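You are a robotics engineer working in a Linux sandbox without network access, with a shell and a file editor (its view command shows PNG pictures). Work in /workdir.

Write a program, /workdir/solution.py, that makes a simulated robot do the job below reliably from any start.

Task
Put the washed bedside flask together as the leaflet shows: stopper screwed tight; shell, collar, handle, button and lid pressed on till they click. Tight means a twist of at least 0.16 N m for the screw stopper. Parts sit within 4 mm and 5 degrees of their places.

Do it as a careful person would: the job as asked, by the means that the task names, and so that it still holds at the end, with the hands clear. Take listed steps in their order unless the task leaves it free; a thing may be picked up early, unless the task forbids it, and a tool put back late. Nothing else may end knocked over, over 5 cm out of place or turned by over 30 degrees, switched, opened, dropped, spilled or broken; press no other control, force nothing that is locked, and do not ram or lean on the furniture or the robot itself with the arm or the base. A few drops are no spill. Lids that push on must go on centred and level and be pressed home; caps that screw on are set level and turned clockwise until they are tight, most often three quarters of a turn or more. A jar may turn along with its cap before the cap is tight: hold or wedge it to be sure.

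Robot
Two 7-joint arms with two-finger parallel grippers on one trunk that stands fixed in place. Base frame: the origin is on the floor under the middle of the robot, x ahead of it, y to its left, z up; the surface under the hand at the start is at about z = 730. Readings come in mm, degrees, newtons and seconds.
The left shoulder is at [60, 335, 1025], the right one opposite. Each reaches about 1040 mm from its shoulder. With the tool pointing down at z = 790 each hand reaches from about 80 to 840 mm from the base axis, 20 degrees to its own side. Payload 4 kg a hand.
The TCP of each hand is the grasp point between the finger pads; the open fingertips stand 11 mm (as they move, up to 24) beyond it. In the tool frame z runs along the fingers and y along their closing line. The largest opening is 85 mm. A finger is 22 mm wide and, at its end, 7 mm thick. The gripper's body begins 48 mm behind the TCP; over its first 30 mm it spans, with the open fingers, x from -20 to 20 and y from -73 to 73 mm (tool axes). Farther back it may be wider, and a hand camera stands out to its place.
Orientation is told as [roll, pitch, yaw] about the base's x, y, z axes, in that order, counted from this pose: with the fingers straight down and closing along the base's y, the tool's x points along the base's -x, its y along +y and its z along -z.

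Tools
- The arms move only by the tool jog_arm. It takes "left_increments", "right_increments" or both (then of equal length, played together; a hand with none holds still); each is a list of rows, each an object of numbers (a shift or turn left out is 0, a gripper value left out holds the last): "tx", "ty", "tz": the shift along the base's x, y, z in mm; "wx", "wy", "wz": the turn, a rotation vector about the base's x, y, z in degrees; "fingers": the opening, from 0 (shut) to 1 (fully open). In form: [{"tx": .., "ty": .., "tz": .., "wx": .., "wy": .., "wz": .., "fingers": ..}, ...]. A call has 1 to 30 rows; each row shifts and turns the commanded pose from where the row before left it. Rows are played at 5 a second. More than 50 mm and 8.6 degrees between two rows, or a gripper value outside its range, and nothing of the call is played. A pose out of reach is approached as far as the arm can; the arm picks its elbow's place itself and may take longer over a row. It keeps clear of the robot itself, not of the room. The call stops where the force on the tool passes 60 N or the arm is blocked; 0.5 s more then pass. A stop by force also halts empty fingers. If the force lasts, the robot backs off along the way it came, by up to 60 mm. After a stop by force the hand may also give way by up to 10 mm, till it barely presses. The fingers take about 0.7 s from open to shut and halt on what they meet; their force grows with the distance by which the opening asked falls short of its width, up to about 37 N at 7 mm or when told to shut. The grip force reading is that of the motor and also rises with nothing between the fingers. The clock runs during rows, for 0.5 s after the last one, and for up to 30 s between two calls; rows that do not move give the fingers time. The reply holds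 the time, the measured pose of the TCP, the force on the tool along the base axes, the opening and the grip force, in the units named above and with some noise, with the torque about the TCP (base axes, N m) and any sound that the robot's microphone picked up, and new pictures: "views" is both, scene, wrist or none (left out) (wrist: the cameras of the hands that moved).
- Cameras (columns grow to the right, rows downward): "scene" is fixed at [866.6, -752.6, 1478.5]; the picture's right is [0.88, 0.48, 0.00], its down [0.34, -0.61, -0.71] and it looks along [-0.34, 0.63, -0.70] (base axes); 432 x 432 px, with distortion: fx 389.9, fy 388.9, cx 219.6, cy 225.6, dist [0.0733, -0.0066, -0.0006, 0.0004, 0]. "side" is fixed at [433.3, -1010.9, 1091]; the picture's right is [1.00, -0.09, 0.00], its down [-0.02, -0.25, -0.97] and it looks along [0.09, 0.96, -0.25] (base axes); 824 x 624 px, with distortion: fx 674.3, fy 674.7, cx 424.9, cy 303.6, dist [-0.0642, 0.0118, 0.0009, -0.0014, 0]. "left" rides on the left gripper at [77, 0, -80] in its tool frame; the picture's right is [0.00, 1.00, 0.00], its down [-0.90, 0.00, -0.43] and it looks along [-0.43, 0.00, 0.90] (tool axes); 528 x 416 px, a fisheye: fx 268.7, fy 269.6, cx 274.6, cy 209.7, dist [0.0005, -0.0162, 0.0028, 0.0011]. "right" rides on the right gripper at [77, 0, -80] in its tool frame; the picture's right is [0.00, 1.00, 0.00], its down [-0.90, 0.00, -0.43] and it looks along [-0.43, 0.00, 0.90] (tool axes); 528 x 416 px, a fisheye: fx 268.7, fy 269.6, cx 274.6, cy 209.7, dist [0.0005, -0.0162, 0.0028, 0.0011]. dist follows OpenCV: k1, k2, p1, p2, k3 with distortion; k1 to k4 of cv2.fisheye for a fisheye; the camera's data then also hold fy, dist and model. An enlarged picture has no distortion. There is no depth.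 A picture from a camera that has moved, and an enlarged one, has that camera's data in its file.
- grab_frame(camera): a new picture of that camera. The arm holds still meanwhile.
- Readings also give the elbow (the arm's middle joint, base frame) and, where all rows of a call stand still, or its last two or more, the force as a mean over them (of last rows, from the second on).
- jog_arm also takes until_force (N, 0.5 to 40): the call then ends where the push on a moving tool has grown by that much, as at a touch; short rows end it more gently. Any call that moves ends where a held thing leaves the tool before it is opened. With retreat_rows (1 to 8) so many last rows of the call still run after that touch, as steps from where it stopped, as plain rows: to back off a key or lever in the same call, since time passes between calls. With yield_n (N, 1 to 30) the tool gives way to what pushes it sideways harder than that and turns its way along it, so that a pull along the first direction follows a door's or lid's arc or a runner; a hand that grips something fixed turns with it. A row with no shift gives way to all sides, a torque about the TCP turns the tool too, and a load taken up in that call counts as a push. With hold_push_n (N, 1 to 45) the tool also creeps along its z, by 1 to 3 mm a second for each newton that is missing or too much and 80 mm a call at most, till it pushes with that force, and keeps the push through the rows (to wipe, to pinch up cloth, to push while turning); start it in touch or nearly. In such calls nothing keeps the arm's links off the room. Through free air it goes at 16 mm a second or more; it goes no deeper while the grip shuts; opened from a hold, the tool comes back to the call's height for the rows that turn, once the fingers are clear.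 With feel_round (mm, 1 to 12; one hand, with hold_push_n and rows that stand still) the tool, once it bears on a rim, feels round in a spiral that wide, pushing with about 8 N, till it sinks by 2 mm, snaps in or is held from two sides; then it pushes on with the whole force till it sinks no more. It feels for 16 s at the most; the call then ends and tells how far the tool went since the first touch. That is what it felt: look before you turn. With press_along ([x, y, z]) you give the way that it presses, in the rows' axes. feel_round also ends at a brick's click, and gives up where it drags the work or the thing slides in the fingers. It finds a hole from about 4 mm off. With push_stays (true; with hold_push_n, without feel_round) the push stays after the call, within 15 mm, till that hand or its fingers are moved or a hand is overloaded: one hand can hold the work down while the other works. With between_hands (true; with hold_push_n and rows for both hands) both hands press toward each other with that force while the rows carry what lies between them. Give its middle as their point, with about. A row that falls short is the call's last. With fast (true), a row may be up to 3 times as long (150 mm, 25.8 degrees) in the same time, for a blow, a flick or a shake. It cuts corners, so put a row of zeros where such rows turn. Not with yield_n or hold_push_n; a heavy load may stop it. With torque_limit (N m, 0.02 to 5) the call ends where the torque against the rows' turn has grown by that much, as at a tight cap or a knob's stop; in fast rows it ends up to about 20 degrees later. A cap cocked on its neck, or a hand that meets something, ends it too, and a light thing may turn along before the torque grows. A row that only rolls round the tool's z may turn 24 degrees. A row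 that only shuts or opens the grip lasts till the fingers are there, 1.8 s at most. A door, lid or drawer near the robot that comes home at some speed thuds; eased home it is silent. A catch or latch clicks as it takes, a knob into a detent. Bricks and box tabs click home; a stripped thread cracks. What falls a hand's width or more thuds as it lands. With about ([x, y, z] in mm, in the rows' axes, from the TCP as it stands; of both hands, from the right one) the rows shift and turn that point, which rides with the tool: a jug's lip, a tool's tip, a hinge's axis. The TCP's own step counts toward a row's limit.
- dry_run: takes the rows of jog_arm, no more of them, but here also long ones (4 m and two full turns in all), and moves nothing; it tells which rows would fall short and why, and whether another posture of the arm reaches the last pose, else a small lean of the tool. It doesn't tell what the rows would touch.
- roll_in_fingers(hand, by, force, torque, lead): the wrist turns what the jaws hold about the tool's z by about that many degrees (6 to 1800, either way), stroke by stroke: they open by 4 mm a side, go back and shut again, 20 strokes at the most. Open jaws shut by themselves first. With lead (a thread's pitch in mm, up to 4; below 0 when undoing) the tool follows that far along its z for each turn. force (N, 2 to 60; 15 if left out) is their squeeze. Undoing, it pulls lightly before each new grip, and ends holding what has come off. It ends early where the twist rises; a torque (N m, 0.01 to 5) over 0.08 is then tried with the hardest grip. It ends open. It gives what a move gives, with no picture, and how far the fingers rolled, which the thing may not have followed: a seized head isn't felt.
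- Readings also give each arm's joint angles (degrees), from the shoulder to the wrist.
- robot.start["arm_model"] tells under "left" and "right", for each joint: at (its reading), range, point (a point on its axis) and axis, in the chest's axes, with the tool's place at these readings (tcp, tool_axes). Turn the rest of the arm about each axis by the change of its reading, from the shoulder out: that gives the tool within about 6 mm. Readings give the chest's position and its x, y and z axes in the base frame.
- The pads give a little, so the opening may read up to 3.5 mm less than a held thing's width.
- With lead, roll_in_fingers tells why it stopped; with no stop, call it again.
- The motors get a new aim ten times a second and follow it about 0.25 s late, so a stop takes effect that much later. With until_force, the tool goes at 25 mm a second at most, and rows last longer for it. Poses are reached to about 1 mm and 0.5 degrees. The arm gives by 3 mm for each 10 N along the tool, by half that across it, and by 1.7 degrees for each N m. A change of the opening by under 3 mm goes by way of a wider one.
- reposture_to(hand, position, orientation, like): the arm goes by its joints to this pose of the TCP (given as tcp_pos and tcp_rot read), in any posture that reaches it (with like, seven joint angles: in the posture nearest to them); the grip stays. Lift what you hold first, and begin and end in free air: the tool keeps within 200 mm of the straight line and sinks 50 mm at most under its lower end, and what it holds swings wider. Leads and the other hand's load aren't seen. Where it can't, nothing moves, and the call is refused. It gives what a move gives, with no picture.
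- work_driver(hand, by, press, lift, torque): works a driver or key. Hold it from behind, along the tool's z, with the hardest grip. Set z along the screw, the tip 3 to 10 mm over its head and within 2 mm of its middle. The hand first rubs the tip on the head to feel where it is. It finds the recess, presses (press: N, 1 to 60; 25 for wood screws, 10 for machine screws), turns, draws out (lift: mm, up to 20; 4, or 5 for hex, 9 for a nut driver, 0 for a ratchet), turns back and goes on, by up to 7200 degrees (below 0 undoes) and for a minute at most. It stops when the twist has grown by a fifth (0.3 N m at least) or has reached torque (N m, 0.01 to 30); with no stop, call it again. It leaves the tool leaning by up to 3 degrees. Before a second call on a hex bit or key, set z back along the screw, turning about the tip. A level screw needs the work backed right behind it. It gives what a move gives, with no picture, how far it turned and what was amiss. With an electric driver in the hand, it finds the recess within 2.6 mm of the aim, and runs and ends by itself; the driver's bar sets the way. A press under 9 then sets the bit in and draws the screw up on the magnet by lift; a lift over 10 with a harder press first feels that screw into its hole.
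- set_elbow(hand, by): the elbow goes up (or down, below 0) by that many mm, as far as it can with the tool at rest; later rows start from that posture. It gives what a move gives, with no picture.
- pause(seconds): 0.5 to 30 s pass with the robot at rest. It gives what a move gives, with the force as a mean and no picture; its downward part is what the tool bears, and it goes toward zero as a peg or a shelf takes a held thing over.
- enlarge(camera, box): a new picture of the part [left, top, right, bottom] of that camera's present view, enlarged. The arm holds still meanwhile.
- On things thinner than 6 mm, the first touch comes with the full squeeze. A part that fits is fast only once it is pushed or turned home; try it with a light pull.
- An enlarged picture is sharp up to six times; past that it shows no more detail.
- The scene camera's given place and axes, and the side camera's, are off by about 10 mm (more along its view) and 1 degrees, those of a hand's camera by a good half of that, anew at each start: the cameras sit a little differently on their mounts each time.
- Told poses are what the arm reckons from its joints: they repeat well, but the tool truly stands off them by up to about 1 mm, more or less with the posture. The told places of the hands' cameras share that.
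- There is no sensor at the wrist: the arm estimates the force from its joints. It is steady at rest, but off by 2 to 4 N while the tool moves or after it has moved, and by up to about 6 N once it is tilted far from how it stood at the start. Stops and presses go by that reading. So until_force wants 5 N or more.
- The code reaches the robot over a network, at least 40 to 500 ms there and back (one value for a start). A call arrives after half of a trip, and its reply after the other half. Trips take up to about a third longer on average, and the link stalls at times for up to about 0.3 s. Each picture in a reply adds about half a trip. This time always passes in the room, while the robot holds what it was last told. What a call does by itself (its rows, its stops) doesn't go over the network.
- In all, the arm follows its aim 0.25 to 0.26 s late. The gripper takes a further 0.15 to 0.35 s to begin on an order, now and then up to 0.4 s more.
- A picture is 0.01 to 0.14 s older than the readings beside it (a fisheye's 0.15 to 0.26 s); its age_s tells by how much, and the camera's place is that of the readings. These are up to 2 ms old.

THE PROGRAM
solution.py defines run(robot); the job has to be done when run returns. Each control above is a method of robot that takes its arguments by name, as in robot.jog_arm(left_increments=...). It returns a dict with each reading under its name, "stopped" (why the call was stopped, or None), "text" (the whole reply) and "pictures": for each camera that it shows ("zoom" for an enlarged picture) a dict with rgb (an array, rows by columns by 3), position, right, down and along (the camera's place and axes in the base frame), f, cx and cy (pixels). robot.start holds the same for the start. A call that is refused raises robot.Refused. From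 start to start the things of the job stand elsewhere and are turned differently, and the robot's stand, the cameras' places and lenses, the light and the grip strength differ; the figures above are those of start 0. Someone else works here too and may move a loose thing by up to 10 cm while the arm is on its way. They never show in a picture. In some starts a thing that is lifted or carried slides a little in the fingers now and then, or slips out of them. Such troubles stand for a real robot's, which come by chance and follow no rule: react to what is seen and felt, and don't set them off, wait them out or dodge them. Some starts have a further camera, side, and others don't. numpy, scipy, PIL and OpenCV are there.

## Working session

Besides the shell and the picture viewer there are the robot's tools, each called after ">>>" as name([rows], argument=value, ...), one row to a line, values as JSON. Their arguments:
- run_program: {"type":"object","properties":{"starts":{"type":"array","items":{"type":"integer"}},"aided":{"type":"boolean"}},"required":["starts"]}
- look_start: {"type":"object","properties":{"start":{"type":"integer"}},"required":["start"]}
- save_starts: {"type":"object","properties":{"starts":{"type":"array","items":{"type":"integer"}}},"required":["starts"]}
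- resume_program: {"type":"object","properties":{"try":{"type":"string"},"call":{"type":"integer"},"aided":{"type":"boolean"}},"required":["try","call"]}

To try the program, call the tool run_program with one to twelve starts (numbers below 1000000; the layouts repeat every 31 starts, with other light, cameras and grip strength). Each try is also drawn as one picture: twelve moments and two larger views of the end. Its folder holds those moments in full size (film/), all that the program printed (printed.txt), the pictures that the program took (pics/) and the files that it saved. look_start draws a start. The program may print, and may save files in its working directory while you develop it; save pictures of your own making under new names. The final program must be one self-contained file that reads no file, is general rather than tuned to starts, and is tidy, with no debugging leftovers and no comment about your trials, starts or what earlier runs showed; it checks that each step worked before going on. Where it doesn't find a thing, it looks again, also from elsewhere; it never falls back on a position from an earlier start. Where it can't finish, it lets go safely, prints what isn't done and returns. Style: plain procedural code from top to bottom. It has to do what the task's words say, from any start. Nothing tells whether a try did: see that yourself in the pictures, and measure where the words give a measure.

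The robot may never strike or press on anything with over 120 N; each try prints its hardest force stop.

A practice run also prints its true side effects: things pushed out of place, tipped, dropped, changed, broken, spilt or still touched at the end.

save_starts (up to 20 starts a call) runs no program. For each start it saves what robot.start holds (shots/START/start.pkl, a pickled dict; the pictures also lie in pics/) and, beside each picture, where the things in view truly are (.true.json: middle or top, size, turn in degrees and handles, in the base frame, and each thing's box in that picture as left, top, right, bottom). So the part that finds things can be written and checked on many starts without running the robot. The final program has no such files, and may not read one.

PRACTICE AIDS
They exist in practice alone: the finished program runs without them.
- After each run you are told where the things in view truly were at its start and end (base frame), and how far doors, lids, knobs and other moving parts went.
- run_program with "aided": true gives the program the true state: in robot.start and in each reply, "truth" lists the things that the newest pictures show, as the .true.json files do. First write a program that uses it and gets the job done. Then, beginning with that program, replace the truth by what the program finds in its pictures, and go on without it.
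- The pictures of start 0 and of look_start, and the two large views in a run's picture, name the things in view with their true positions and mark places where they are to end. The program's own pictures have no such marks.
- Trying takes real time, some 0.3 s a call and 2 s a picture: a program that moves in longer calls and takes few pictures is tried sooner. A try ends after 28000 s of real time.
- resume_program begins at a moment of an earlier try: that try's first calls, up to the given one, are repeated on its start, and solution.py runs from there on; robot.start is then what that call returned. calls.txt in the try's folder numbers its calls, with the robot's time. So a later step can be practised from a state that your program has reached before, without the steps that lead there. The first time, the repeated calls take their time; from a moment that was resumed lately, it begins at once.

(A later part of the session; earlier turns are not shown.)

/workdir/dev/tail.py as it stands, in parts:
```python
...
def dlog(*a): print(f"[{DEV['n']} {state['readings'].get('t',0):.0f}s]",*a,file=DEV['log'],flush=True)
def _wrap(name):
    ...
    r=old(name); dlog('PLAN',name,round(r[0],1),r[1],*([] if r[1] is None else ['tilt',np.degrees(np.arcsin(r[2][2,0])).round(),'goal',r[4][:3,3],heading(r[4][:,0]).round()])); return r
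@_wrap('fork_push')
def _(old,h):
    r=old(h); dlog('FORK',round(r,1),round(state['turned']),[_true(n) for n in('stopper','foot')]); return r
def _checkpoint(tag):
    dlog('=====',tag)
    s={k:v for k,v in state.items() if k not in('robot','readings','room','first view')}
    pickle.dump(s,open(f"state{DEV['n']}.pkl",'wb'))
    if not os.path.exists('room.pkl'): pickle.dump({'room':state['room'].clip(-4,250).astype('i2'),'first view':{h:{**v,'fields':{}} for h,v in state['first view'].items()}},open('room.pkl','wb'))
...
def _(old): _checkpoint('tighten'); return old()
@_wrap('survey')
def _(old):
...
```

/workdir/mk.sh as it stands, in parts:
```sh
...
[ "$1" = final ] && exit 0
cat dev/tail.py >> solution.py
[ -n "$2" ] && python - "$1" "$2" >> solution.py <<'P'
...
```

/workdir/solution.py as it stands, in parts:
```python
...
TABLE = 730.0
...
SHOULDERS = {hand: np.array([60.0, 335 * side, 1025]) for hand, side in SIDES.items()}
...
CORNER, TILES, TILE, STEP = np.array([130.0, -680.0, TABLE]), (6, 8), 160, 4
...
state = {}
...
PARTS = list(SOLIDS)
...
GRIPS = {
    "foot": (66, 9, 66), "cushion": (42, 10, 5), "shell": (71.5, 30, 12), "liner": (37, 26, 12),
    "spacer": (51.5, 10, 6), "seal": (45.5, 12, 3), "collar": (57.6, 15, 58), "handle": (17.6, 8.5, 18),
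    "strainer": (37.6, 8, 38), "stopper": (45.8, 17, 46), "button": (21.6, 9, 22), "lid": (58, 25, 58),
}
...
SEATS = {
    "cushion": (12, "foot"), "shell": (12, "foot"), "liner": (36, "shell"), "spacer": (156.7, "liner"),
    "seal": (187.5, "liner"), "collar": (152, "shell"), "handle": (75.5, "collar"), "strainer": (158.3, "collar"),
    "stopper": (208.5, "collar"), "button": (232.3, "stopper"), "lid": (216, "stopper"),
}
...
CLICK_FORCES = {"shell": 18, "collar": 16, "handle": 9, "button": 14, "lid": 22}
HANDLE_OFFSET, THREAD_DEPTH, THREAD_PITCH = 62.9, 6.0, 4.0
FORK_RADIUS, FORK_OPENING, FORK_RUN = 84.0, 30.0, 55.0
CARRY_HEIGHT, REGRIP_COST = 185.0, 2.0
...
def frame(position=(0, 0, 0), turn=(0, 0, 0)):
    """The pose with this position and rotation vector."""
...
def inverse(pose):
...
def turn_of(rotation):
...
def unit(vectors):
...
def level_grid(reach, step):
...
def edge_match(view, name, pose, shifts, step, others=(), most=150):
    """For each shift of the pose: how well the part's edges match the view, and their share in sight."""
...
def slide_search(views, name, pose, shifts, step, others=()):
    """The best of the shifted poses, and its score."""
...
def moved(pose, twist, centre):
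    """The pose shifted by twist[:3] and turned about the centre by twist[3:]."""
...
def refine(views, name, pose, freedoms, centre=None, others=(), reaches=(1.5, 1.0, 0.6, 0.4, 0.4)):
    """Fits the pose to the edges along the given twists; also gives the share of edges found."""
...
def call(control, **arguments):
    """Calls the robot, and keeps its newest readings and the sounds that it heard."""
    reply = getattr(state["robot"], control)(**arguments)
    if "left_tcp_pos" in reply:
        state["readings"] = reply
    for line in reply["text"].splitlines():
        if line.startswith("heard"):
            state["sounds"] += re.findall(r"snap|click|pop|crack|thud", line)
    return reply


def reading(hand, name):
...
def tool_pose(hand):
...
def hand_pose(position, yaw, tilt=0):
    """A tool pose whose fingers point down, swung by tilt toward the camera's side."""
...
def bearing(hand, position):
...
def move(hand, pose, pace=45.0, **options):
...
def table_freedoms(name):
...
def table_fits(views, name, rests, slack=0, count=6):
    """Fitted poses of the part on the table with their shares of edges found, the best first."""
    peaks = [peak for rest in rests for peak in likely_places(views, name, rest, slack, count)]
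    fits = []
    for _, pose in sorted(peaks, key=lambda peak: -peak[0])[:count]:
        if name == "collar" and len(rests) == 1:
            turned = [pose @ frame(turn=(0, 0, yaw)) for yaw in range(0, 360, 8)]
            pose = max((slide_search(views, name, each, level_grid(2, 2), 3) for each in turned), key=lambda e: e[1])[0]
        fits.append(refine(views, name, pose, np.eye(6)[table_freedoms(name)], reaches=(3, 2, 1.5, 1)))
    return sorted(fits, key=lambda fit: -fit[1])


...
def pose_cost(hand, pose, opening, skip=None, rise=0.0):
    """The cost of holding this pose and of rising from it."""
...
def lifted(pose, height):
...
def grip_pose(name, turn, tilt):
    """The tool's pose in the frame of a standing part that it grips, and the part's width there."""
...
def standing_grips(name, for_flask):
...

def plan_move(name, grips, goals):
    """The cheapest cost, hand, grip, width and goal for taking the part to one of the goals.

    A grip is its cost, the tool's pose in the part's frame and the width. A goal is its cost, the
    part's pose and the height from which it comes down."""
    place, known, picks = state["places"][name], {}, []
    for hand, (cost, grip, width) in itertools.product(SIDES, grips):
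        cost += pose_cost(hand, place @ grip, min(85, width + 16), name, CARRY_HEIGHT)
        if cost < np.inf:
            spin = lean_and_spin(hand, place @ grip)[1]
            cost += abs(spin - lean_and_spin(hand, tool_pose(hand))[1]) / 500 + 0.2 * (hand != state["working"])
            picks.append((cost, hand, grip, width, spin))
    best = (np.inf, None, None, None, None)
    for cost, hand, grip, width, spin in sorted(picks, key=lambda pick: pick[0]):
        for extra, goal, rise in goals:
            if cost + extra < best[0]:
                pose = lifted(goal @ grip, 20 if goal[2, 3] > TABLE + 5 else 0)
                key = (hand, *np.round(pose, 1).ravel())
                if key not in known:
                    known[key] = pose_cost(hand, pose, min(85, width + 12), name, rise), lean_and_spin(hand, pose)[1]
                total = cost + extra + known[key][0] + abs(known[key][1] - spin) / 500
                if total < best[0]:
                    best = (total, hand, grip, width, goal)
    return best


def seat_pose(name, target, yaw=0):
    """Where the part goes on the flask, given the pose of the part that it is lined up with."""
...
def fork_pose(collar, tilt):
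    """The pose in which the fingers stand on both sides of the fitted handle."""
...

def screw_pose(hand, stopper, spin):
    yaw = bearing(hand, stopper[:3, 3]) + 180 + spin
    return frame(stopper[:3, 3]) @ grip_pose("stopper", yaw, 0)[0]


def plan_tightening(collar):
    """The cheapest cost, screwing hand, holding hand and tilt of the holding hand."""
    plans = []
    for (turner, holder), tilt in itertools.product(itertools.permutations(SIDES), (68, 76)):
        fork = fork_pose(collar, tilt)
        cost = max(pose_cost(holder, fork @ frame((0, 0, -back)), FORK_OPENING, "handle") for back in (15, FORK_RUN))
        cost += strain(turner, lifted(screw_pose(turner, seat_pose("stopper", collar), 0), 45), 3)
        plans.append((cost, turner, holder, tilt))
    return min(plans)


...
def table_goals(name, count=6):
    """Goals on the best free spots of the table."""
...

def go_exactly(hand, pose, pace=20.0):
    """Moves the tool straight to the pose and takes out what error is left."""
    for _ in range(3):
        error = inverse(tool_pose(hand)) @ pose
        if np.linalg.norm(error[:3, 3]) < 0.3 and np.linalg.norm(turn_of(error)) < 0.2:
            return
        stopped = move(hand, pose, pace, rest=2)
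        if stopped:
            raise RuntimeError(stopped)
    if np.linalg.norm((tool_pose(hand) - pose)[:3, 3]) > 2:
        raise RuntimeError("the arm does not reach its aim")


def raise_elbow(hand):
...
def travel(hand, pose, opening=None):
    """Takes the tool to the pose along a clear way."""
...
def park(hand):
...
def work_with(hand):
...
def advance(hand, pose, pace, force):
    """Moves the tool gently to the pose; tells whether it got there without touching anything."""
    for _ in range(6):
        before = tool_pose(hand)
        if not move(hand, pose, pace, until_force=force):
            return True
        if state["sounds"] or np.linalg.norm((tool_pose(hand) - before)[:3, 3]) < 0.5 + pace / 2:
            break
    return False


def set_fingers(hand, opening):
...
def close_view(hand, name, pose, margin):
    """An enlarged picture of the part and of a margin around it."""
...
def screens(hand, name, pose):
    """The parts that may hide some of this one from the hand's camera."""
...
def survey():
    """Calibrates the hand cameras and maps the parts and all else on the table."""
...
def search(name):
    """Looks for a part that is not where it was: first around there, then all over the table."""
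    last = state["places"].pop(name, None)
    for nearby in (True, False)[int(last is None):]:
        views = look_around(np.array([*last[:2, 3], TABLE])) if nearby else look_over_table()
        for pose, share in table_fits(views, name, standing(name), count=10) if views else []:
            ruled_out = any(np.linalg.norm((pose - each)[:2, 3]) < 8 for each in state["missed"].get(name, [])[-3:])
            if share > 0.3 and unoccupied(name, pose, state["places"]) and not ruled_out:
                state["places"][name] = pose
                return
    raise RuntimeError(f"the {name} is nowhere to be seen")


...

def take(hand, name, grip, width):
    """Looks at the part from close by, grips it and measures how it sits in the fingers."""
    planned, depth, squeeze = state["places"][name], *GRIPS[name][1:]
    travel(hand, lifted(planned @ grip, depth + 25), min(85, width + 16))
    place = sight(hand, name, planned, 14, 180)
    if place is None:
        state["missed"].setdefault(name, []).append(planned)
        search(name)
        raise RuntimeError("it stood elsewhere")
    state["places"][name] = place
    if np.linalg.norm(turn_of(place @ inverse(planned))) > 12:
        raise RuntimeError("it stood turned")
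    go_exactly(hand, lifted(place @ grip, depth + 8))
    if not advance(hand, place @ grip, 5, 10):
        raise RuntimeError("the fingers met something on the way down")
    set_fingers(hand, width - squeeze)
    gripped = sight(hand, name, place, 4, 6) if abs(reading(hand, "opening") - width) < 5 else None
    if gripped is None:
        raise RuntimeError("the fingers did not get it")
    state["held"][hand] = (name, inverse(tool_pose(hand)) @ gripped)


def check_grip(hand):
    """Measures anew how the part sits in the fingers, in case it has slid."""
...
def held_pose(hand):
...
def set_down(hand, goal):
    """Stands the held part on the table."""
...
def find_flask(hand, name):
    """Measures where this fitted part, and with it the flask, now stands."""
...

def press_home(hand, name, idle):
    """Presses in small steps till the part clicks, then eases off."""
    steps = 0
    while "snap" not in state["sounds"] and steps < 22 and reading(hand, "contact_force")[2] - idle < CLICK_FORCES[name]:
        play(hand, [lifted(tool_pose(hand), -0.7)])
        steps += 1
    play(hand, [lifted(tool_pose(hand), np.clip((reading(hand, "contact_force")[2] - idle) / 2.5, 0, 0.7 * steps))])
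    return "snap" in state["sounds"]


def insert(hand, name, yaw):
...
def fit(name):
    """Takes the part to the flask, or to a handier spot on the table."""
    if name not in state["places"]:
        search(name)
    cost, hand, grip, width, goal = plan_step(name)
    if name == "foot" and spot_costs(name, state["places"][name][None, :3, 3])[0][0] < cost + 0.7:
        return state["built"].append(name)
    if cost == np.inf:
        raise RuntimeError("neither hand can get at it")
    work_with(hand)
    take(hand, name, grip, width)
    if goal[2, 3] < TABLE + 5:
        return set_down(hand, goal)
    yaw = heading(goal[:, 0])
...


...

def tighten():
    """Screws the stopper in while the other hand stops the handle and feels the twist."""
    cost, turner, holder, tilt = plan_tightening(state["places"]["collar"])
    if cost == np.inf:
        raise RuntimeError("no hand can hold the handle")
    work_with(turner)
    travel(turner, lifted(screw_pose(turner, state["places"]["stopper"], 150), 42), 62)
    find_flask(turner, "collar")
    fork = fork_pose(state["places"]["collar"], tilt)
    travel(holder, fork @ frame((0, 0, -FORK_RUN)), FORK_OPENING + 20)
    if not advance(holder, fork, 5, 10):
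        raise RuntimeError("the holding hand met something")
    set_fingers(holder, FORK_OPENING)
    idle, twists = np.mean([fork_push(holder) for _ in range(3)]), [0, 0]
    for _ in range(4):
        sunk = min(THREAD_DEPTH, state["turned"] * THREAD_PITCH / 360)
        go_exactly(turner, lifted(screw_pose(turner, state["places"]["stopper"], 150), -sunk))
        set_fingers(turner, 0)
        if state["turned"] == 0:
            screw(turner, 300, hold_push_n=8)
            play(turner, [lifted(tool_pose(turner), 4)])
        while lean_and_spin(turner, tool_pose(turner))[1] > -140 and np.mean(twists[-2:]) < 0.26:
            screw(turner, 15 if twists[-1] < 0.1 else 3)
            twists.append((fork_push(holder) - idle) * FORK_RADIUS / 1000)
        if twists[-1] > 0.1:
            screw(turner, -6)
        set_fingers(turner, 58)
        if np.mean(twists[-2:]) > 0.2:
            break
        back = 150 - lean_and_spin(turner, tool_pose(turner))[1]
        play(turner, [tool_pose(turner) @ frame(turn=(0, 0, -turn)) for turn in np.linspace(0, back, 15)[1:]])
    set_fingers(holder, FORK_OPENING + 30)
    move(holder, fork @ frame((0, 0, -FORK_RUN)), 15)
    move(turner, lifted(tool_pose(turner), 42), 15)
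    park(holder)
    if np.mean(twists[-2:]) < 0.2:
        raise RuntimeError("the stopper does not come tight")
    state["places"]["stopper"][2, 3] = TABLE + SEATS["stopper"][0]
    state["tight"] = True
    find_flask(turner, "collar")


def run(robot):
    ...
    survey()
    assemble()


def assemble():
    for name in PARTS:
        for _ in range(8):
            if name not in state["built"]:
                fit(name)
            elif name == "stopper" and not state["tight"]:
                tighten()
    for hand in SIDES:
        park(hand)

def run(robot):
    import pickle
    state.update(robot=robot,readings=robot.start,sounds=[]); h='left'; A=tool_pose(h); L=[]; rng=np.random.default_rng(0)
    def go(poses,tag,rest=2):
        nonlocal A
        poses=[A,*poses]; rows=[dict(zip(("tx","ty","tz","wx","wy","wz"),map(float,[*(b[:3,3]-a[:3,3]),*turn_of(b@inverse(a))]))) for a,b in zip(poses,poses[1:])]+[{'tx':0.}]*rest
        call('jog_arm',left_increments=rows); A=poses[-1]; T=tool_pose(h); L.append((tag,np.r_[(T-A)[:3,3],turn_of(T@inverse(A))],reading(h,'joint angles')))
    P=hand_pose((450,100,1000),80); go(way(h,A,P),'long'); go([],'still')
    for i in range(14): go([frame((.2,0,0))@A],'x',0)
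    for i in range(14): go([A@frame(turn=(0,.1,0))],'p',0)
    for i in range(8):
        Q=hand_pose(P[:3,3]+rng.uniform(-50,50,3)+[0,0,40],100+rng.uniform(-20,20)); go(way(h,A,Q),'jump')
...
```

```bash
cd /workdir && python - <<'E'
def sub(p,*pairs):
    s=open(p).read()
    for a,b in zip(pairs[::2],pairs[1::2]):
        assert a in s,(p,a); s=s.replace(a,b)
    open(p,'w').write(s)
def fn(p,name,new):
    import re
    s=open(p).read(); m=re.search(r'^(@functools.cache\n)?def '+name+r'\(.*?(?=^\n\n|\Z)',s,re.S|re.M); assert m,name
    s=s[:m.start()]+(new.strip('\n')+'\n'+s[m.end():] if new else s[m.end()+2:]); open(p,'w').write(s)
open('dev/ed.py','w').write('''import re,glob
def _file(text):
    F=[f for f in glob.glob('/workdir/src/*.py') if text in open(f).read()]; assert len(F)==1,(text,F); return F[0]
def sub(a,b):
    p=_file(a); s=open(p).read(); assert s.count(a)==1,a; open(p,'w').write(s.replace(a,b))
def fn(name,new):
    p=_file('def '+name+'('); s=open(p).read(); m=re.search(r'^(@functools.cache\\n)?def '+name+r'\\(.*?(?=^\\n\\n|\\Z)',s,re.S|re.M)
    open(p,'w').write(s[:m.start()]+(new.strip('\\n')+'\\n'+s[m.end():] if new else s[m.end()+2:]))
''')
exec(open('dev/ed.py').read())
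sub('else BL','else [1.0, 2.0]')
sub('''        fits.append(refine(views, name, pose, np.eye(6)[table_freedoms(name)], reaches=(3, 2, 1.5, 1)))
''','''        pose, share = refine(views, name, pose, np.eye(6)[table_freedoms(name)], reaches=(3, 2, 1.5, 1))
        in_sight = sum(edge_match(view, name, pose, np.zeros((1, 3)), STEP)[1, 0] for view in views)
        in_reach = min(np.linalg.norm((pose[:3, 3] - shoulder)[:2]) for shoulder in SHOULDERS.values()) < 940
        fits.append((pose, share * in_sight / (in_sight + 1.5) * (1 if in_reach else 0.5)))
''')
fn('play','''
def aimed_pose(hand):
    """The pose that the arm aims at. It rounds its aim, so only part of a small miss is a true one."""
    aim, tool = state["aim"].get(hand, tool_pose(hand)), tool_pose(hand)
    miss, rounding = np.array([*(tool - aim)[:3, 3], *turn_of(tool @ inverse(aim))]), np.repeat([0.5, 0.25], 3)
    return moved(aim, miss - np.clip(0.7 * miss, -rounding, rounding), aim[:3, 3])


def play(hand, poses, opening=None, rest=0, **options):
    """Leads the tool through the poses, and gives the reason if it was stopped."""
    aim, rows = aimed_pose(hand), []
    for pose in poses:
        step = np.round([*(pose - aim)[:3, 3], *turn_of(pose @ inverse(aim))], 1)
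        rows.append(dict(zip(("tx", "ty", "tz", "wx", "wy", "wz"), step.tolist())))
        aim = moved(aim, step, aim[:3, 3])
    state["aim"][hand] = aim
    rows += [{"tx": 0.0} for _ in range(rest)]
    if opening is not None:
        rows[0]["fingers"] = float(np.clip(opening / 85, 0, 1))
    for first in range(0, len(rows), 30):
        stopped = call("jog_arm", **{f"{hand}_increments": rows[first:first + 30]}, **options)["stopped"]
        if stopped:
            return stopped
    return None


def nudge(hand, height):
    """Shifts the arm's aim up or down, and gives the force with which the tool then presses down."""
    call("jog_arm", **{f"{hand}_increments": [{"tz": float(height)}]})
    return reading(hand, "contact_force")[2]
''')
sub('''            state["sounds"] += re.findall(r"snap|click|pop|crack|thud", line)
''','''            state["sounds"] += re.findall(r"snap|click|pop|crack|thud", line)
            state["popped"] |= "pop" in line
''')
fn('go_exactly','''
def go_to(hand, pose, pace=20.0):
    """Moves the tool straight to the pose, and checks that it got there."""
    for _ in range(2):
        stopped = move(hand, pose, pace, rest=2)
        if stopped:
            raise RuntimeError(stopped)
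        if np.linalg.norm((tool_pose(hand) - pose)[:3, 3]) < 1.8:
            return
    raise RuntimeError("the arm does not reach its aim")
''')
import os; os.system("sed -i 's/go_exactly/go_to/g' src/*.py")
sub('''    place, known, picks = state["places"][name], {}, []
''','''    place, known, picks = state["places"][name], {}, []
    rise = max(30, TABLE + CARRY_HEIGHT - place[2, 3])
''')
sub('pose_cost(hand, place @ grip, min(85, width + 16), name, CARRY_HEIGHT)','pose_cost(hand, lifted(place @ grip, 20 * on_flask(place)), min(85, width + 16), name, rise)')
sub('20 if goal[2, 3] > TABLE + 5 else 0','20 * on_flask(goal)')
sub('''def plan_move(''','''def on_flask(pose):
    return pose[2, 3] > TABLE + 5 and pose[2, 2] > 0.9


def plan_move(''')
sub('if goal[2, 3] < TABLE + 5:','if not on_flask(goal):')
sub('(68, 76)','(70, 78)')
sub('''        if state["sounds"] or np.linalg.norm((tool_pose(hand) - before)[:3, 3]) < 0.5 + pace / 2:''',
'''        progress = (tool_pose(hand) - before)[:3, 3] @ unit((pose - before)[:3, 3])
        if state["sounds"] or progress < 0.5 + pace / 2:''')
sub('''    for _ in range(6):
        before = tool_pose(hand)
        if not move(hand, pose, pace, until_force=force):
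            return True
''','''    state["sounds"] = []
    for _ in range(6):
        before = tool_pose(hand)
        stopped = move(hand, pose, pace, until_force=force)
        if not stopped:
            return True
        if "left the tool" in stopped:
            raise RuntimeError(stopped)
''')
sub('"lid": (216, "stopper")','"lid": (216, "button")')
fn('sight','''
def best_yaw(views, name, pose, swing, others):
    """The pose turned by up to swing so that it matches best; the collar's match counts a fitted handle too."""
    def match(turned):
        pieces = [(name, turned)] + [("handle", seat_pose("handle", turned))] * (name != "handle" and "handle" in state["built"])
        return sum(edge_match(view, *piece, np.zeros((1, 3)), 1.5, others, most=600)[0, 0] for view in views for piece in pieces)
    return max((pose @ frame(turn=(0, 0, yaw)) for yaw in sorted(range(-swing, swing + 1, 2), key=abs)), key=match)


def sight(hand, name, pose, reach, swing=0):
    """Measures the part within reach and swing of the pose in a close picture; None if it isn't there."""
    views, others = [close_view(hand, name, pose, reach + 4)], screens(hand, name, pose)
    yaws = range(-swing, swing + 1, 3) if name == "handle" else [0]
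    found = [slide_search(views, name, pose @ frame(turn=(0, 0, yaw)), level_grid(reach, 2), 2, others) for yaw in yaws]
    pose = max(found, key=lambda each: each[1])[0]
    pose = slide_search(views, name, pose, level_grid(2, 0.5), 0.7, others)[0]
    if name == "collar":
        pose = best_yaw(views, name, pose, swing, [other for other in others if other[0] != "handle"])
    pose, share = refine(views, name, pose, np.eye(6)[table_freedoms(name)], others=others)
    return pose if share > 0.33 else None
''')
fn('take','''
def take(hand, name, grip, width):
    """Looks at the part from close by, grips it and measures how it sits in the fingers."""
    planned, depth, squeeze = state["places"][name], *GRIPS[name][1:]
    travel(hand, lifted(planned @ grip, depth + 25), min(85, width + 16))
    place = sight(hand, name, planned, 14, 180)
    if place is None:
        search(name)
        raise RuntimeError("it stood elsewhere")
    state["places"][name] = place
    if np.linalg.norm(turn_of(place @ inverse(planned))) > 12:
        raise RuntimeError("it stood turned")
    go_to(hand, lifted(place @ grip, depth + 8))
    if not advance(hand, place @ grip, 5, 10):
        raise RuntimeError("the fingers met something on the way down")
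    set_fingers(hand, width - squeeze)
    if abs(reading(hand, "opening") - width) > 5:
        raise RuntimeError("the fingers did not get it")
    in_hand = inverse(tool_pose(hand)) @ place
    in_hand[1, 3] = inverse(grip)[1, 3]
    gripped = sight(hand, name, tool_pose(hand) @ in_hand, 4, 6)
    state["held"][hand] = (name, in_hand if gripped is None else inverse(tool_pose(hand)) @ gripped)
''')
fn('press_home','''
def press_home(hand, name, idle):
    """Presses in small steps till the part clicks, then eases off."""
    steps, force = 0, 0
    while "snap" not in state["sounds"] and steps < 18 and force < CLICK_FORCES[name]:
        steps, force = steps + 1, nudge(hand, -1) - idle
    if force > 2:
        nudge(hand, min(round(force / 2), steps))
    return "snap" in state["sounds"]
''')
fn('screw',''); fn('fork_push','')
fn('tighten','''
def tighten():
    """Screws the stopper in while the other hand stops the handle, till a further twist moves it no more."""
    cost, turner, holder, tilt = plan_tightening(state["places"]["collar"])
    if cost == np.inf:
        raise RuntimeError("no hand can hold the handle")
    work_with(turner)
    travel(turner, lifted(screw_pose(turner, state["places"]["stopper"]), 42), 62)
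    find_flask(turner, "collar")
    fork = fork_pose(state["places"]["collar"], tilt)
    travel(holder, fork @ frame((0, 0, -FORK_RUN)), FORK_OPENING + 20)
    if not advance(holder, fork, 5, 10):
        raise RuntimeError("the holding hand met something")
    set_fingers(holder, FORK_OPENING)
    for _ in range(4):
        if not advance(turner, screw_pose(turner, state["places"]["stopper"]), 5, 10):
            raise RuntimeError("the fingers met something on the way down")
        text = call("roll_in_fingers", hand=turner, by=720, force=30, torque=TWIST, lead=THREAD_PITCH)["text"]
        rolled, seized = float(re.search(r"fingers rolled: (\\S+)", text)[1]), "rose to the torque" in text
        stopper = state["places"]["stopper"]
        stopper[2, 3] = max(stopper[2, 3] - THREAD_PITCH * rolled / 360, TABLE + SEATS["stopper"][0])
        set_fingers(turner, 66)
        move(turner, lifted(tool_pose(turner), 42), 15)
        raise_elbow(turner)
        go_to(turner, lifted(screw_pose(turner, stopper), 42))
        find_flask(turner, "collar")
        state["tight"] = seized and rolled < 20 and stopper[2, 3] < TABLE + SEATS["stopper"][0] + 3
        if state["tight"]:
            break
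    set_fingers(holder, FORK_OPENING + 30)
    move(holder, fork @ frame((0, 0, -FORK_RUN)), 15)
    park(holder)
    if not state["tight"]:
        raise RuntimeError("the stopper does not come tight")


def refasten():
    """A joint has popped open: grips each clicking part in turn and presses it home again."""
    state["popped"] = False
    for name in [each for each in state["built"] if each in CLICK_FORCES and each != "button"]:
        place, grips = state["places"][name], standing_grips(name, True)
        if name == "shell" and "liner" in state["built"]:
            grips = [(0, hand_pose((0, 0, 105), turn, tilt), 71.5) for turn in range(0, 360, 15) for tilt in (80, 90)]
        opening = min(85, grips[0][2] + 16)
        costs = {(hand, index): extra + max(pose_cost(hand, place @ grip @ frame((0, 0, -back)), opening, name)
                                            for back in (2, 70))
                 for hand in SIDES for index, (extra, grip, _) in enumerate(grips)}
        hand, index = min(costs, key=costs.get)
        work_with(hand)
        travel(hand, place @ grips[index][1] @ frame((0, 0, -70)), opening)
        find_flask(hand, name)
        pose = state["places"][name] @ grips[index][1]
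        if advance(hand, pose, 5, 10):
            set_fingers(hand, grips[index][2] - GRIPS[name][2])
            if "snap" not in state["sounds"]:
                advance(hand, lifted(pose, -3), 1, 5)
            move(hand, pose, opening=opening, rest=4)
        move(hand, pose @ frame((0, 0, -70)), 15)
''')
fn('screw_pose','''
def screw_pose(hand, stopper):
    return frame(stopper[:3, 3]) @ grip_pose("stopper", bearing(hand, stopper[:3, 3]) + 240, 0)[0]
''')
sub('seat_pose("stopper", collar), 0), 45)','seat_pose("stopper", collar)), 45)')
sub('HANDLE_OFFSET, THREAD_DEPTH, THREAD_PITCH = 62.9, 6.0, 4.0','HANDLE_OFFSET, THREAD_DEPTH, THREAD_PITCH, TWIST = 62.9, 6.0, 4.0, 0.3')
fn('run','''
def clear_up():
    """After a setback: stands down what a hand still holds, and frees the fingers of the others."""
    for hand in SIDES:
        if hand in state["held"]:
            name = state["held"][hand][0]
            try:
                check_grip(hand)
            except RuntimeError:
                state["places"][name] = held_pose(hand)
                del state["held"][hand]
                search(name)
                continue
            stand = state["places"][name]
            set_down(hand, frame(table_goals(name)[0][1][:3, 3], turn_of(stand)) if on_flask(stand) else stand)
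        elif reading(hand, "grip_force") > 3:
            set_fingers(hand, reading(hand, "opening") + 14)


def run(robot):
    state.update({"robot": robot, "readings": robot.start, "aim": {}, "sounds": [], "popped": False,
                  "mount": {hand: np.eye(4) for hand in SIDES}, "room": np.full((1, 1, 1), 1000.0),
                  "places": {}, "held": {}, "built": [], "shifted": set(), "missed": {}, "tight": False})
    survey()
    assemble()
''')
fn('assemble','''
def assemble():
    setbacks = 0
    while setbacks < 6:
        name = next((each for each in PARTS if each not in state["built"]), None)
        try:
            clear_up()
            if state["popped"]:
                refasten()
            elif name == "button" and not state["tight"]:
                tighten()
            elif name:
                fit(name)
            else:
                break
        except (RuntimeError, state["robot"].Refused) as trouble:
            print(f"{name}: {trouble}")
            setbacks += 1
    for hand in SIDES:
        park(hand)
''')
sub('''    last = state["places"].pop(name, None)
''','''    last = state["places"].pop(name, None)
    state["missed"].setdefault(name, []).extend([] if last is None else [last])
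''')
s=open('dev/tail.py').read(); a=s.index("@_wrap('fork_push')"); b=s.index("def _checkpoint")
s=s[:a]+'''def print(*a,**k):
    import builtins
    if not k: dlog('TROUBLE',*a); a=[str(x)[:90] for x in a]
    builtins.print(*a,**k)
'''+s[b:]
s=s.replace("'robot','readings','room','first view'","'robot','readings','room','first view','aim'")
s=s.replace("@_wrap('survey')","@_wrap('refasten')\ndef _(old): _checkpoint('refasten'); print('POP'); return old()\n@_wrap('search')\ndef _(old,n): _checkpoint('search '+n); return old(n)\n@_wrap('table_fits')\ndef _(old,v,n,*a,**k):\n    r=old(v,n,*a,**k); dlog('FITS',n,[(p[:3,3].round().tolist(),round(float(s),2)) for p,s in r[:3]]); return r\n@_wrap('survey')")
open('dev/tail.py','w').write(s)
E
sh mk.sh; python -m pyflakes solution.py 2>/dev/null | head; wc -l src/*
```

```text
   29 src/a_head.py
   67 src/b_shapes.py
  121 src/c_geom.py
  191 src/d_vision.py
   85 src/e_motion.py
  179 src/f_survey.py
  241 src/g_plan.py
  173 src/h_travel.py
  265 src/i_job.py
 1351 total
```

>>> run_program(starts=[0,1,2,3,4,5,6,7], aided=true)

```text
start 0: the program ran to its end; ended at 564 s after 286 calls; force stops 0; side effects: vac button is still touched; picture: runs/023_start0/film.png
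truly, at the start (base frame, mm): flask foot middle [603.0, 11.0, 741.0], turned -55.0 degrees; rubber cushion middle [767.0, -94.0, 742.0], turned -24.0 degrees; glass liner middle [582.0, 141.0, 811.0], turned -177.0 degrees; cork spacer middle [412.0, -63.0, 740.0], turned 27.0 degrees; neck seal middle [345.0, 14.0, 737.0], turned -108.0 degrees; tea strainer middle [684.0, -331.0, 764.0], turned 74.0 degrees; steel shell middle [451.0, 81.0, 805.0], turned -143.0 degrees; spout collar middle [629.0, -159.0, 762.0], turned -119.0 degrees; flask handle middle [771.0, -329.0, 788.0], turned 112.0 degrees; screw stopper middle [371.0, -139.0, 747.0], turned 52.0 degrees; pour button middle [797.0, -410.0, 741.0], turned -94.0 degrees; steel lid middle [842.0, -189.0, 753.0], turned -145.0 degrees; leaflet middle [883.0, 106.0, 863.0], turned -53.0 degrees
truly, at the end (base frame, mm): flask foot middle [543.0, -37.0, 741.0], turned -67.0 degrees; rubber cushion middle [543.0, -37.0, 754.0], turned -51.0 degrees; glass liner middle [543.0, -37.0, 847.0], turned 144.0 degrees; cork spacer middle [543.0, -37.0, 897.0], turned 31.0 degrees; neck seal middle [543.0, -37.0, 925.0], turned -107.0 degrees; tea strainer middle [543.0, -36.0, 922.0], turned 85.0 degrees; steel shell middle [543.0, -37.0, 817.0], turned -170.0 degrees; spout collar middle [543.0, -40.0, 914.0], turned -87.0 degrees; flask handle middle [546.0, -100.0, 865.0], turned -88.0 degrees; screw stopper middle [543.0, -37.0, 955.0], turned -126.0 degrees; pour button middle [445.0, -447.0, 1032.0], turned -161.0 degrees; steel lid middle [842.0, -189.0, 753.0], turned -145.0 degrees; door lever middle [609.0, 625.0, 1021.0], turned to -0.0 degrees (shut 0.0, open 40.0); door middle [404.0, 829.0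, 999.0], turned to 0.0 degrees (shut 0.0, open 100.0); room light switch rocker middle [838.0, 343.0, 1243.0], turned to 7.0 degrees (shut -7.0, open 7.0)
truly, parts that move: room light switch rocker turns from -7 (shut) to 7 (open) degrees: 7 at the start, 7 to 7 on the way, 7 at the end; door lever turns from 0 (shut) to 40 (open) degrees: -0 at the start, -0 to -0 on the way, -0 at the end; door turns from 0 (shut) to 100 (open) degrees: 0 at the start, 0 to 0 on the way, 0 at the end
liner: stopped in row 8 (left hand): the held thing left the tool; the commanded pose is n
button: stopped in row 7 (right hand): the held thing left the tool; the commanded pose is
button: the fingers did not get it
button: the fingers did not get it
button: the fingers did not get it
button: the fingers did not get it

start 1: the program ran to its end; ended at 190 s after 98 calls; force stops 0; side effects: none; picture: runs/023_start1/film.png
truly, at the start (base frame, mm): flask foot middle [565.0, 37.0, 741.0], turned -175.0 degrees; rubber cushion middle [601.0, 151.0, 742.0], turned 59.0 degrees; glass liner middle [480.0, -188.0, 811.0], turned 25.0 degrees; cork spacer middle [605.0, -177.0, 740.0], turned 55.0 degrees; neck seal middle [271.0, -4.0, 737.0], turned 100.0 degrees; tea strainer middle [840.0, -101.0, 764.0], turned 37.0 degrees; steel shell middle [376.0, -38.0, 805.0], turned 36.0 degrees; spout collar middle [694.0, -325.0, 762.0], turned 109.0 degrees; flask handle middle [549.0, -107.0, 788.0], turned 46.0 degrees; screw stopper middle [731.0, -192.0, 747.0], turned -24.0 degrees; pour button middle [444.0, 33.0, 741.0], turned -69.0 degrees; steel lid middle [814.0, -390.0, 753.0], turned 68.0 degrees
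truly, at the end (base frame, mm): flask foot middle [567.0, 37.0, 741.0], turned -175.0 degrees; rubber cushion middle [567.0, 37.0, 754.0], turned 43.0 degrees; glass liner middle [568.0, 37.0, 847.0], turned 85.0 degrees; cork spacer middle [568.0, 37.0, 897.0], turned 71.0 degrees; neck seal middle [271.0, -4.0, 737.0], turned 100.0 degrees; tea strainer middle [840.0, -101.0, 764.0], turned 37.0 degrees; steel shell middle [567.0, 37.0, 817.0], turned 51.0 degrees; spout collar middle [694.0, -325.0, 762.0], turned 109.0 degrees; flask handle middle [549.0, -107.0, 788.0], turned 46.0 degrees; screw stopper middle [731.0, -192.0, 747.0], turned -24.0 degrees; pour button middle [444.0, 33.0, 741.0], turned -69.0 degrees; steel lid middle [814.0, -390.0, 753.0], turned 68.0 degrees; door lever middle [609.0, 625.0, 1021.0], turned to -0.0 degrees (shut 0.0, open 40.0); door middle [404.0, 829.0, 999.0], turned to 0.0 degrees (shut 0.0, open 100.0); room light switch rocker middle [838.0, 343.0, 1243.0], turned to 7.0 degrees (shut -7.0, open 7.0)
truly, parts that move: room light switch rocker turns from -7 (shut) to 7 (open) degrees: 7 at the start, 7 to 7 on the way, 7 at the end; door lever turns from 0 (shut) to 40 (open) degrees: -0 at the start, -0 to -0 on the way, -0 at the end; door turns from 0 (shut) to 100 (open) degrees: 0 at the start, 0 to 0 on the way, 0 at the end
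seal: neither hand can get at it
seal: neither hand can get at it
seal: neither hand can get at it
seal: neither hand can get at it
seal: neither hand can get at it
seal: neither hand can get at it

start 2: the program ran to its end; ended at 572 s after 268 calls; force stops 0; side effects: none; picture: runs/023_start2/film.png
truly, at the start (base frame, mm): flask foot middle [672.0, 104.0, 741.0], turned -106.0 degrees; rubber cushion middle [519.0, 279.0, 742.0], turned -172.0 degrees; glass liner middle [629.0, -80.0, 811.0], turned 25.0 degrees; cork spacer middle [518.0, -23.0, 740.0], turned 6.0 degrees; neck seal middle [371.0, 124.0, 737.0], turned 63.0 degrees; tea strainer middle [910.0, 0.0, 764.0], turned -152.0 degrees; steel shell middle [441.0, 186.0, 805.0], turned -126.0 degrees; spout collar middle [773.0, -36.0, 762.0], turned 36.0 degrees; flask handle middle [864.0, -158.0, 788.0], turned -18.0 degrees; screw stopper middle [609.0, -253.0, 747.0], turned 8.0 degrees; pour button middle [596.0, 14.0, 741.0], turned -85.0 degrees; steel lid middle [676.0, -184.0, 753.0], turned 26.0 degrees; leaflet middle [807.0, 282.0, 863.0], turned -41.0 degrees; room light switch rocker middle [838.0, 485.0, 1243.0], turned to 7.0 degrees (shut -7.0, open 7.0)
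truly, at the end (base frame, mm): flask foot middle [438.0, 42.0, 741.0], turned -121.0 degrees; rubber cushion middle [438.0, 42.0, 754.0], turned 158.0 degrees; glass liner middle [439.0, 41.0, 847.0], turned 40.0 degrees; cork spacer middle [438.0, 42.0, 897.0], turned 19.0 degrees; neck seal middle [438.0, 41.0, 925.0], turned 50.0 degrees; tea strainer middle [910.0, 0.0, 764.0], turned -152.0 degrees; steel shell middle [438.0, 42.0, 817.0], turned -141.0 degrees; spout collar middle [439.0, 45.0, 914.0], turned 75.0 degrees; flask handle middle [846.0, -252.0, 739.0], turned -5.0 degrees; screw stopper middle [609.0, -253.0, 747.0], turned 8.0 degrees; pour button middle [596.0, 14.0, 741.0], turned -85.0 degrees; steel lid middle [676.0, -184.0, 753.0], turned 26.0 degrees; door lever middle [609.0, 766.0, 1021.0], turned to -0.0 degrees (shut 0.0, open 40.0); room light switch rocker middle [838.0, 485.0, 1243.0], turned to 7.0 degrees (shut -7.0, open 7.0)
truly, parts that move: room light switch rocker turns from -7 (shut) to 7 (open) degrees: 7 at the start, 7 to 7 on the way, 7 at the end; door lever turns from 0 (shut) to 40 (open) degrees: -0 at the start, -0 to -0 on the way, -0 at the end
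POP
handle: it stood turned
handle: stopped in row 9 (right hand): the held thing left the tool; the commanded pose is
handle: the handle is nowhere to be seen
handle: the handle is nowhere to be seen
handle: the handle is nowhere to be seen
handle: the handle is nowhere to be seen

start 3: the program ran to its end; ended at 52 s after 27 calls; force stops 0; side effects: none; picture: runs/023_start3/film.png
truly, at the start (base frame, mm): flask foot middle [387.0, 52.0, 741.0], turned -85.0 degrees; rubber cushion middle [288.0, 59.0, 742.0], turned 80.0 degrees; glass liner middle [515.0, 297.0, 811.0], turned 74.0 degrees; cork spacer middle [306.0, 170.0, 740.0], turned -133.0 degrees; neck seal middle [294.0, 287.0, 737.0], turned -132.0 degrees; tea strainer middle [285.0, -31.0, 764.0], turned 175.0 degrees; steel shell middle [524.0, 101.0, 805.0], turned -26.0 degrees; spout collar middle [464.0, -85.0, 762.0], turned 70.0 degrees; flask handle middle [396.0, -240.0, 788.0], turned -105.0 degrees; screw stopper middle [337.0, -149.0, 747.0], turned 84.0 degrees; pour button middle [486.0, 198.0, 741.0], turned 156.0 degrees; steel lid middle [257.0, -124.0, 753.0], turned 21.0 degrees; shampoo bottle middle [440.0, -405.0, 794.0], turned -85.0 degrees; leaflet middle [717.0, 81.0, 863.0], turned -88.0 degrees; shower gel bottle middle [310.0, -400.0, 794.0], turned -87.0 degrees
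truly, at the end (base frame, mm): flask foot middle [387.0, 52.0, 741.0], turned -85.0 degrees; rubber cushion middle [288.0, 59.0, 742.0], turned 80.0 degrees; glass liner middle [515.0, 297.0, 811.0], turned 74.0 degrees; cork spacer middle [306.0, 170.0, 740.0], turned -133.0 degrees; neck seal middle [294.0, 287.0, 737.0], turned -132.0 degrees; tea strainer middle [285.0, -31.0, 764.0], turned 175.0 degrees; steel shell middle [524.0, 101.0, 805.0], turned -26.0 degrees; spout collar middle [464.0, -85.0, 762.0], turned 70.0 degrees; flask handle middle [396.0, -240.0, 788.0], turned -105.0 degrees; screw stopper middle [337.0, -149.0, 747.0], turned 84.0 degrees; pour button middle [486.0, 198.0, 741.0], turned 156.0 degrees; steel lid middle [257.0, -124.0, 753.0], turned 21.0 degrees; shampoo bottle middle [440.0, -405.0, 794.0], turned -85.0 degrees; drip dish middle [535.0, -465.0, 739.0], turned -88.0 degrees; shower gel bottle middle [310.0, -400.0, 794.0], turned -87.0 degrees; conditioner bottle middle [315.0, -490.0, 794.0], turned -96.0 degrees
truly, parts that move: room light switch rocker turns from -7 (shut) to 7 (open) degrees: 7 at the start, 7 to 7 on the way, 7 at the end
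cushion: there is no clear way
cushion: there is no clear way
cushion: there is no clear way
cushion: there is no clear way
cushion: there is no clear way
cushion: there is no clear way
CRASH RuntimeError('there is no clear way') ['foot']

start 4: the program ran to its end; ended at 799 s after 379 calls; force stops 0; side effects: none; picture: runs/023_start4/film.png
truly, at the start (base frame, mm): flask foot middle [598.0, -235.0, 741.0], turned -169.0 degrees; rubber cushion middle [710.0, -48.0, 742.0], turned -168.0 degrees; glass liner middle [467.0, 138.0, 811.0], turned -76.0 degrees; cork spacer middle [588.0, 81.0, 740.0], turned -74.0 degrees; neck seal middle [335.0, 69.0, 737.0], turned 18.0 degrees; tea strainer middle [725.0, -243.0, 764.0], turned 114.0 degrees; steel shell middle [524.0, 233.0, 805.0], turned 69.0 degrees; spout collar middle [870.0, -124.0, 762.0], turned 133.0 degrees; flask handle middle [669.0, 10.0, 788.0], turned -4.0 degrees; screw stopper middle [389.0, 23.0, 747.0], turned -45.0 degrees; pour button middle [620.0, -44.0, 741.0], turned -83.0 degrees; steel lid middle [547.0, -114.0, 753.0], turned 144.0 degrees; leaflet middle [797.0, 199.0, 863.0], turned -48.0 degrees; shower gel bottle middle [856.0, -417.0, 794.0], turned -42.0 degrees
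truly, at the end (base frame, mm): flask foot middle [490.0, -30.0, 741.0], turned -157.0 degrees; rubber cushion middle [489.0, -30.0, 754.0], turned -167.0 degrees; glass liner middle [490.0, -30.0, 847.0], turned -105.0 degrees; cork spacer middle [490.0, -30.0, 897.0], turned -103.0 degrees; neck seal middle [490.0, -30.0, 925.0], turned -13.0 degrees; tea strainer middle [490.0, -30.0, 922.0], turned 128.0 degrees; steel shell middle [490.0, -30.0, 817.0], turned 25.0 degrees; spout collar middle [487.0, -27.0, 914.0], turned 136.0 degrees; flask handle middle [444.0, 14.0, 865.0], turned 136.0 degrees; screw stopper middle [490.0, -30.0, 955.0], turned 120.0 degrees; pour button middle [490.0, -30.0, 973.0], turned -68.0 degrees; steel lid middle [490.0, -30.0, 970.0], turned 159.0 degrees; door lever middle [609.0, 695.0, 1021.0], turned to -0.0 degrees (shut 0.0, open 40.0); room light switch rocker middle [838.0, 414.0, 1243.0], turned to 7.0 degrees (shut -7.0, open 7.0)
truly, parts that move: room light switch rocker turns from -7 (shut) to 7 (open) degrees: 7 at the start, 7 to 7 on the way, 7 at the end; door lever turns from 0 (shut) to 40 (open) degrees: -0 at the start, -0 to -0 on the way, -0 at the end
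collar: it stood turned
POP
handle: it does not go home
POP

start 5: the program ran to its end; ended at 665 s after 275 calls; force stops 0; side effects: none; picture: runs/023_start5/film.png
truly, at the start (base frame, mm): flask foot middle [615.0, 46.0, 741.0], turned 125.0 degrees; rubber cushion middle [809.0, -183.0, 742.0], turned 116.0 degrees; glass liner middle [823.0, -26.0, 811.0], turned 93.0 degrees; cork spacer middle [694.0, -20.0, 740.0], turned 134.0 degrees; neck seal middle [461.0, -52.0, 737.0], turned -130.0 degrees; tea strainer middle [716.0, -158.0, 764.0], turned 92.0 degrees; steel shell middle [586.0, 170.0, 805.0], turned 28.0 degrees; spout collar middle [732.0, 98.0, 762.0], turned 46.0 degrees; flask handle middle [591.0, -125.0, 788.0], turned -66.0 degrees; screw stopper middle [664.0, -232.0, 747.0], turned -12.0 degrees; pour button middle [652.0, -87.0, 741.0], turned -50.0 degrees; steel lid middle [805.0, -302.0, 753.0], turned 59.0 degrees; leaflet middle [893.0, 182.0, 863.0], turned -42.0 degrees
truly, at the end (base frame, mm): flask foot middle [555.0, 58.0, 741.0], turned 92.0 degrees; rubber cushion middle [555.0, 57.0, 754.0], turned 98.0 degrees; glass liner middle [554.0, 58.0, 847.0], turned 88.0 degrees; cork spacer middle [554.0, 58.0, 897.0], turned 131.0 degrees; neck seal middle [554.0, 58.0, 925.0], turned -135.0 degrees; tea strainer middle [555.0, 58.0, 922.0], turned 95.0 degrees; steel shell middle [555.0, 58.0, 817.0], turned -12.0 degrees; spout collar middle [555.0, 54.0, 914.0], turned -87.0 degrees; flask handle middle [557.0, -5.0, 865.0], turned -87.0 degrees; screw stopper middle [555.0, 58.0, 955.0], turned 156.0 degrees; pour button middle [555.0, 58.0, 973.0], turned -50.0 degrees; steel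 lid middle [555.0, 58.0, 970.0], turned 88.0 degrees; door lever middle [679.0, 695.0, 1021.0], turned to -0.0 degrees (shut 0.0, open 40.0)
truly, parts that move: room light switch rocker turns from -7 (shut) to 7 (open) degrees: 7 at the start, 7 to 7 on the way, 7 at the end; door lever turns from 0 (shut) to 40 (open) degrees: -0 at the start, -0 to -0 on the way, -0 at the end
POP
button: there is no clear way

start 6: the program ran to its end; ended at 802 s after 370 calls; force stops 0; side effects: none; picture: runs/023_start6/film.png
truly, at the start (base frame, mm): flask foot middle [639.0, -81.0, 741.0], turned -144.0 degrees; rubber cushion middle [419.0, -66.0, 742.0], turned -106.0 degrees; glass liner middle [789.0, -29.0, 811.0], turned -29.0 degrees; cork spacer middle [549.0, -12.0, 740.0], turned 41.0 degrees; neck seal middle [675.0, 60.0, 737.0], turned 10.0 degrees; tea strainer middle [573.0, 75.0, 764.0], turned 154.0 degrees; steel shell middle [462.0, 92.0, 805.0], turned 31.0 degrees; spout collar middle [757.0, -192.0, 762.0], turned -42.0 degrees; flask handle middle [944.0, -166.0, 788.0], turned -58.0 degrees; screw stopper middle [566.0, -167.0, 747.0], turned -82.0 degrees; pour button middle [636.0, -188.0, 741.0], turned -143.0 degrees; steel lid middle [662.0, -326.0, 753.0], turned 80.0 degrees; leaflet middle [813.0, 202.0, 863.0], turned -53.0 degrees
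truly, at the end (base frame, mm): flask foot middle [473.0, -89.0, 741.0], turned -165.0 degrees; rubber cushion middle [474.0, -89.0, 754.0], turned -142.0 degrees; glass liner middle [473.0, -89.0, 847.0], turned -81.0 degrees; cork spacer middle [473.0, -89.0, 897.0], turned 21.0 degrees; neck seal middle [473.0, -89.0, 925.0], turned -25.0 degrees; tea strainer middle [473.0, -89.0, 922.0], turned 115.0 degrees; steel shell middle [473.0, -89.0, 817.0], turned -8.0 degrees; spout collar middle [475.0, -86.0, 914.0], turned 50.0 degrees; flask handle middle [513.0, -40.0, 865.0], turned 50.0 degrees; screw stopper middle [473.0, -89.0, 955.0], turned 88.0 degrees; pour button middle [473.0, -89.0, 973.0], turned -128.0 degrees; steel lid middle [473.0, -89.0, 970.0], turned 110.0 degrees; door lever middle [644.0, 660.0, 1021.0], turned to -0.0 degrees (shut 0.0, open 40.0); door middle [440.0, 864.0, 999.0], turned to 0.0 degrees (shut 0.0, open 100.0)
truly, parts that move: room light switch rocker turns from -7 (shut) to 7 (open) degrees: 7 at the start, 7 to 7 on the way, 7 at the end; door lever turns from 0 (shut) to 40 (open) degrees: -0 at the start, -0 to -0 on the way, -0 at the end; door turns from 0 (shut) to 100 (open) degrees: 0 at the start, 0 to 0 on the way, 0 at the end
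POP
POP
POP

start 7: the program ran to its end; ended at 696 s after 327 calls; force stops 0; side effects: none; picture: runs/023_start7/film.png
truly, at the start (base frame, mm): flask foot middle [325.0, -157.0, 741.0], turned -137.0 degrees; rubber cushion middle [387.0, 168.0, 742.0], turned 54.0 degrees; glass liner middle [338.0, 14.0, 811.0], turned -37.0 degrees; cork spacer middle [452.0, 43.0, 740.0], turned -54.0 degrees; neck seal middle [307.0, 126.0, 737.0], turned 22.0 degrees; tea strainer middle [481.0, -305.0, 764.0], turned 31.0 degrees; steel shell middle [614.0, 112.0, 805.0], turned -126.0 degrees; spout collar middle [362.0, -294.0, 762.0], turned 43.0 degrees; flask handle middle [453.0, -412.0, 788.0], turned -36.0 degrees; screw stopper middle [492.0, -117.0, 747.0], turned -165.0 degrees; pour button middle [550.0, -47.0, 741.0], turned -146.0 degrees; steel lid middle [383.0, -441.0, 753.0], turned 2.0 degrees; leaflet middle [738.0, -197.0, 863.0], turned -96.0 degrees; shampoo bottle middle [490.0, -555.0, 794.0], turned -85.0 degrees; shower gel bottle middle [360.0, -550.0, 794.0], turned -87.0 degrees
truly, at the end (base frame, mm): flask foot middle [314.0, -145.0, 741.0], turned -157.0 degrees; rubber cushion middle [315.0, -145.0, 754.0], turned 1.0 degrees; glass liner middle [315.0, -145.0, 847.0], turned -72.0 degrees; cork spacer middle [315.0, -145.0, 897.0], turned -101.0 degrees; neck seal middle [315.0, -145.0, 925.0], turned -27.0 degrees; tea strainer middle [314.0, -145.0, 922.0], turned 41.0 degrees; steel shell middle [314.0, -145.0, 817.0], turned 169.0 degrees; spout collar middle [317.0, -142.0, 914.0], turned 40.0 degrees; flask handle middle [363.0, -104.0, 865.0], turned 40.0 degrees; screw stopper middle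 [314.0, -145.0, 955.0], turned -20.0 degrees; pour button middle [314.0, -145.0, 973.0], turned -177.0 degrees; steel lid middle [314.0, -145.0, 970.0], turned 61.0 degrees; shampoo bottle middle [490.0, -555.0, 794.0], turned -85.0 degrees; shower gel bottle middle [360.0, -550.0, 794.0], turned -87.0 degrees; conditioner bottle middle [365.0, -640.0, 794.0], turned -96.0 degrees; drip dish middle [585.0, -615.0, 739.0], turned -88.0 degrees
POP
POP
```

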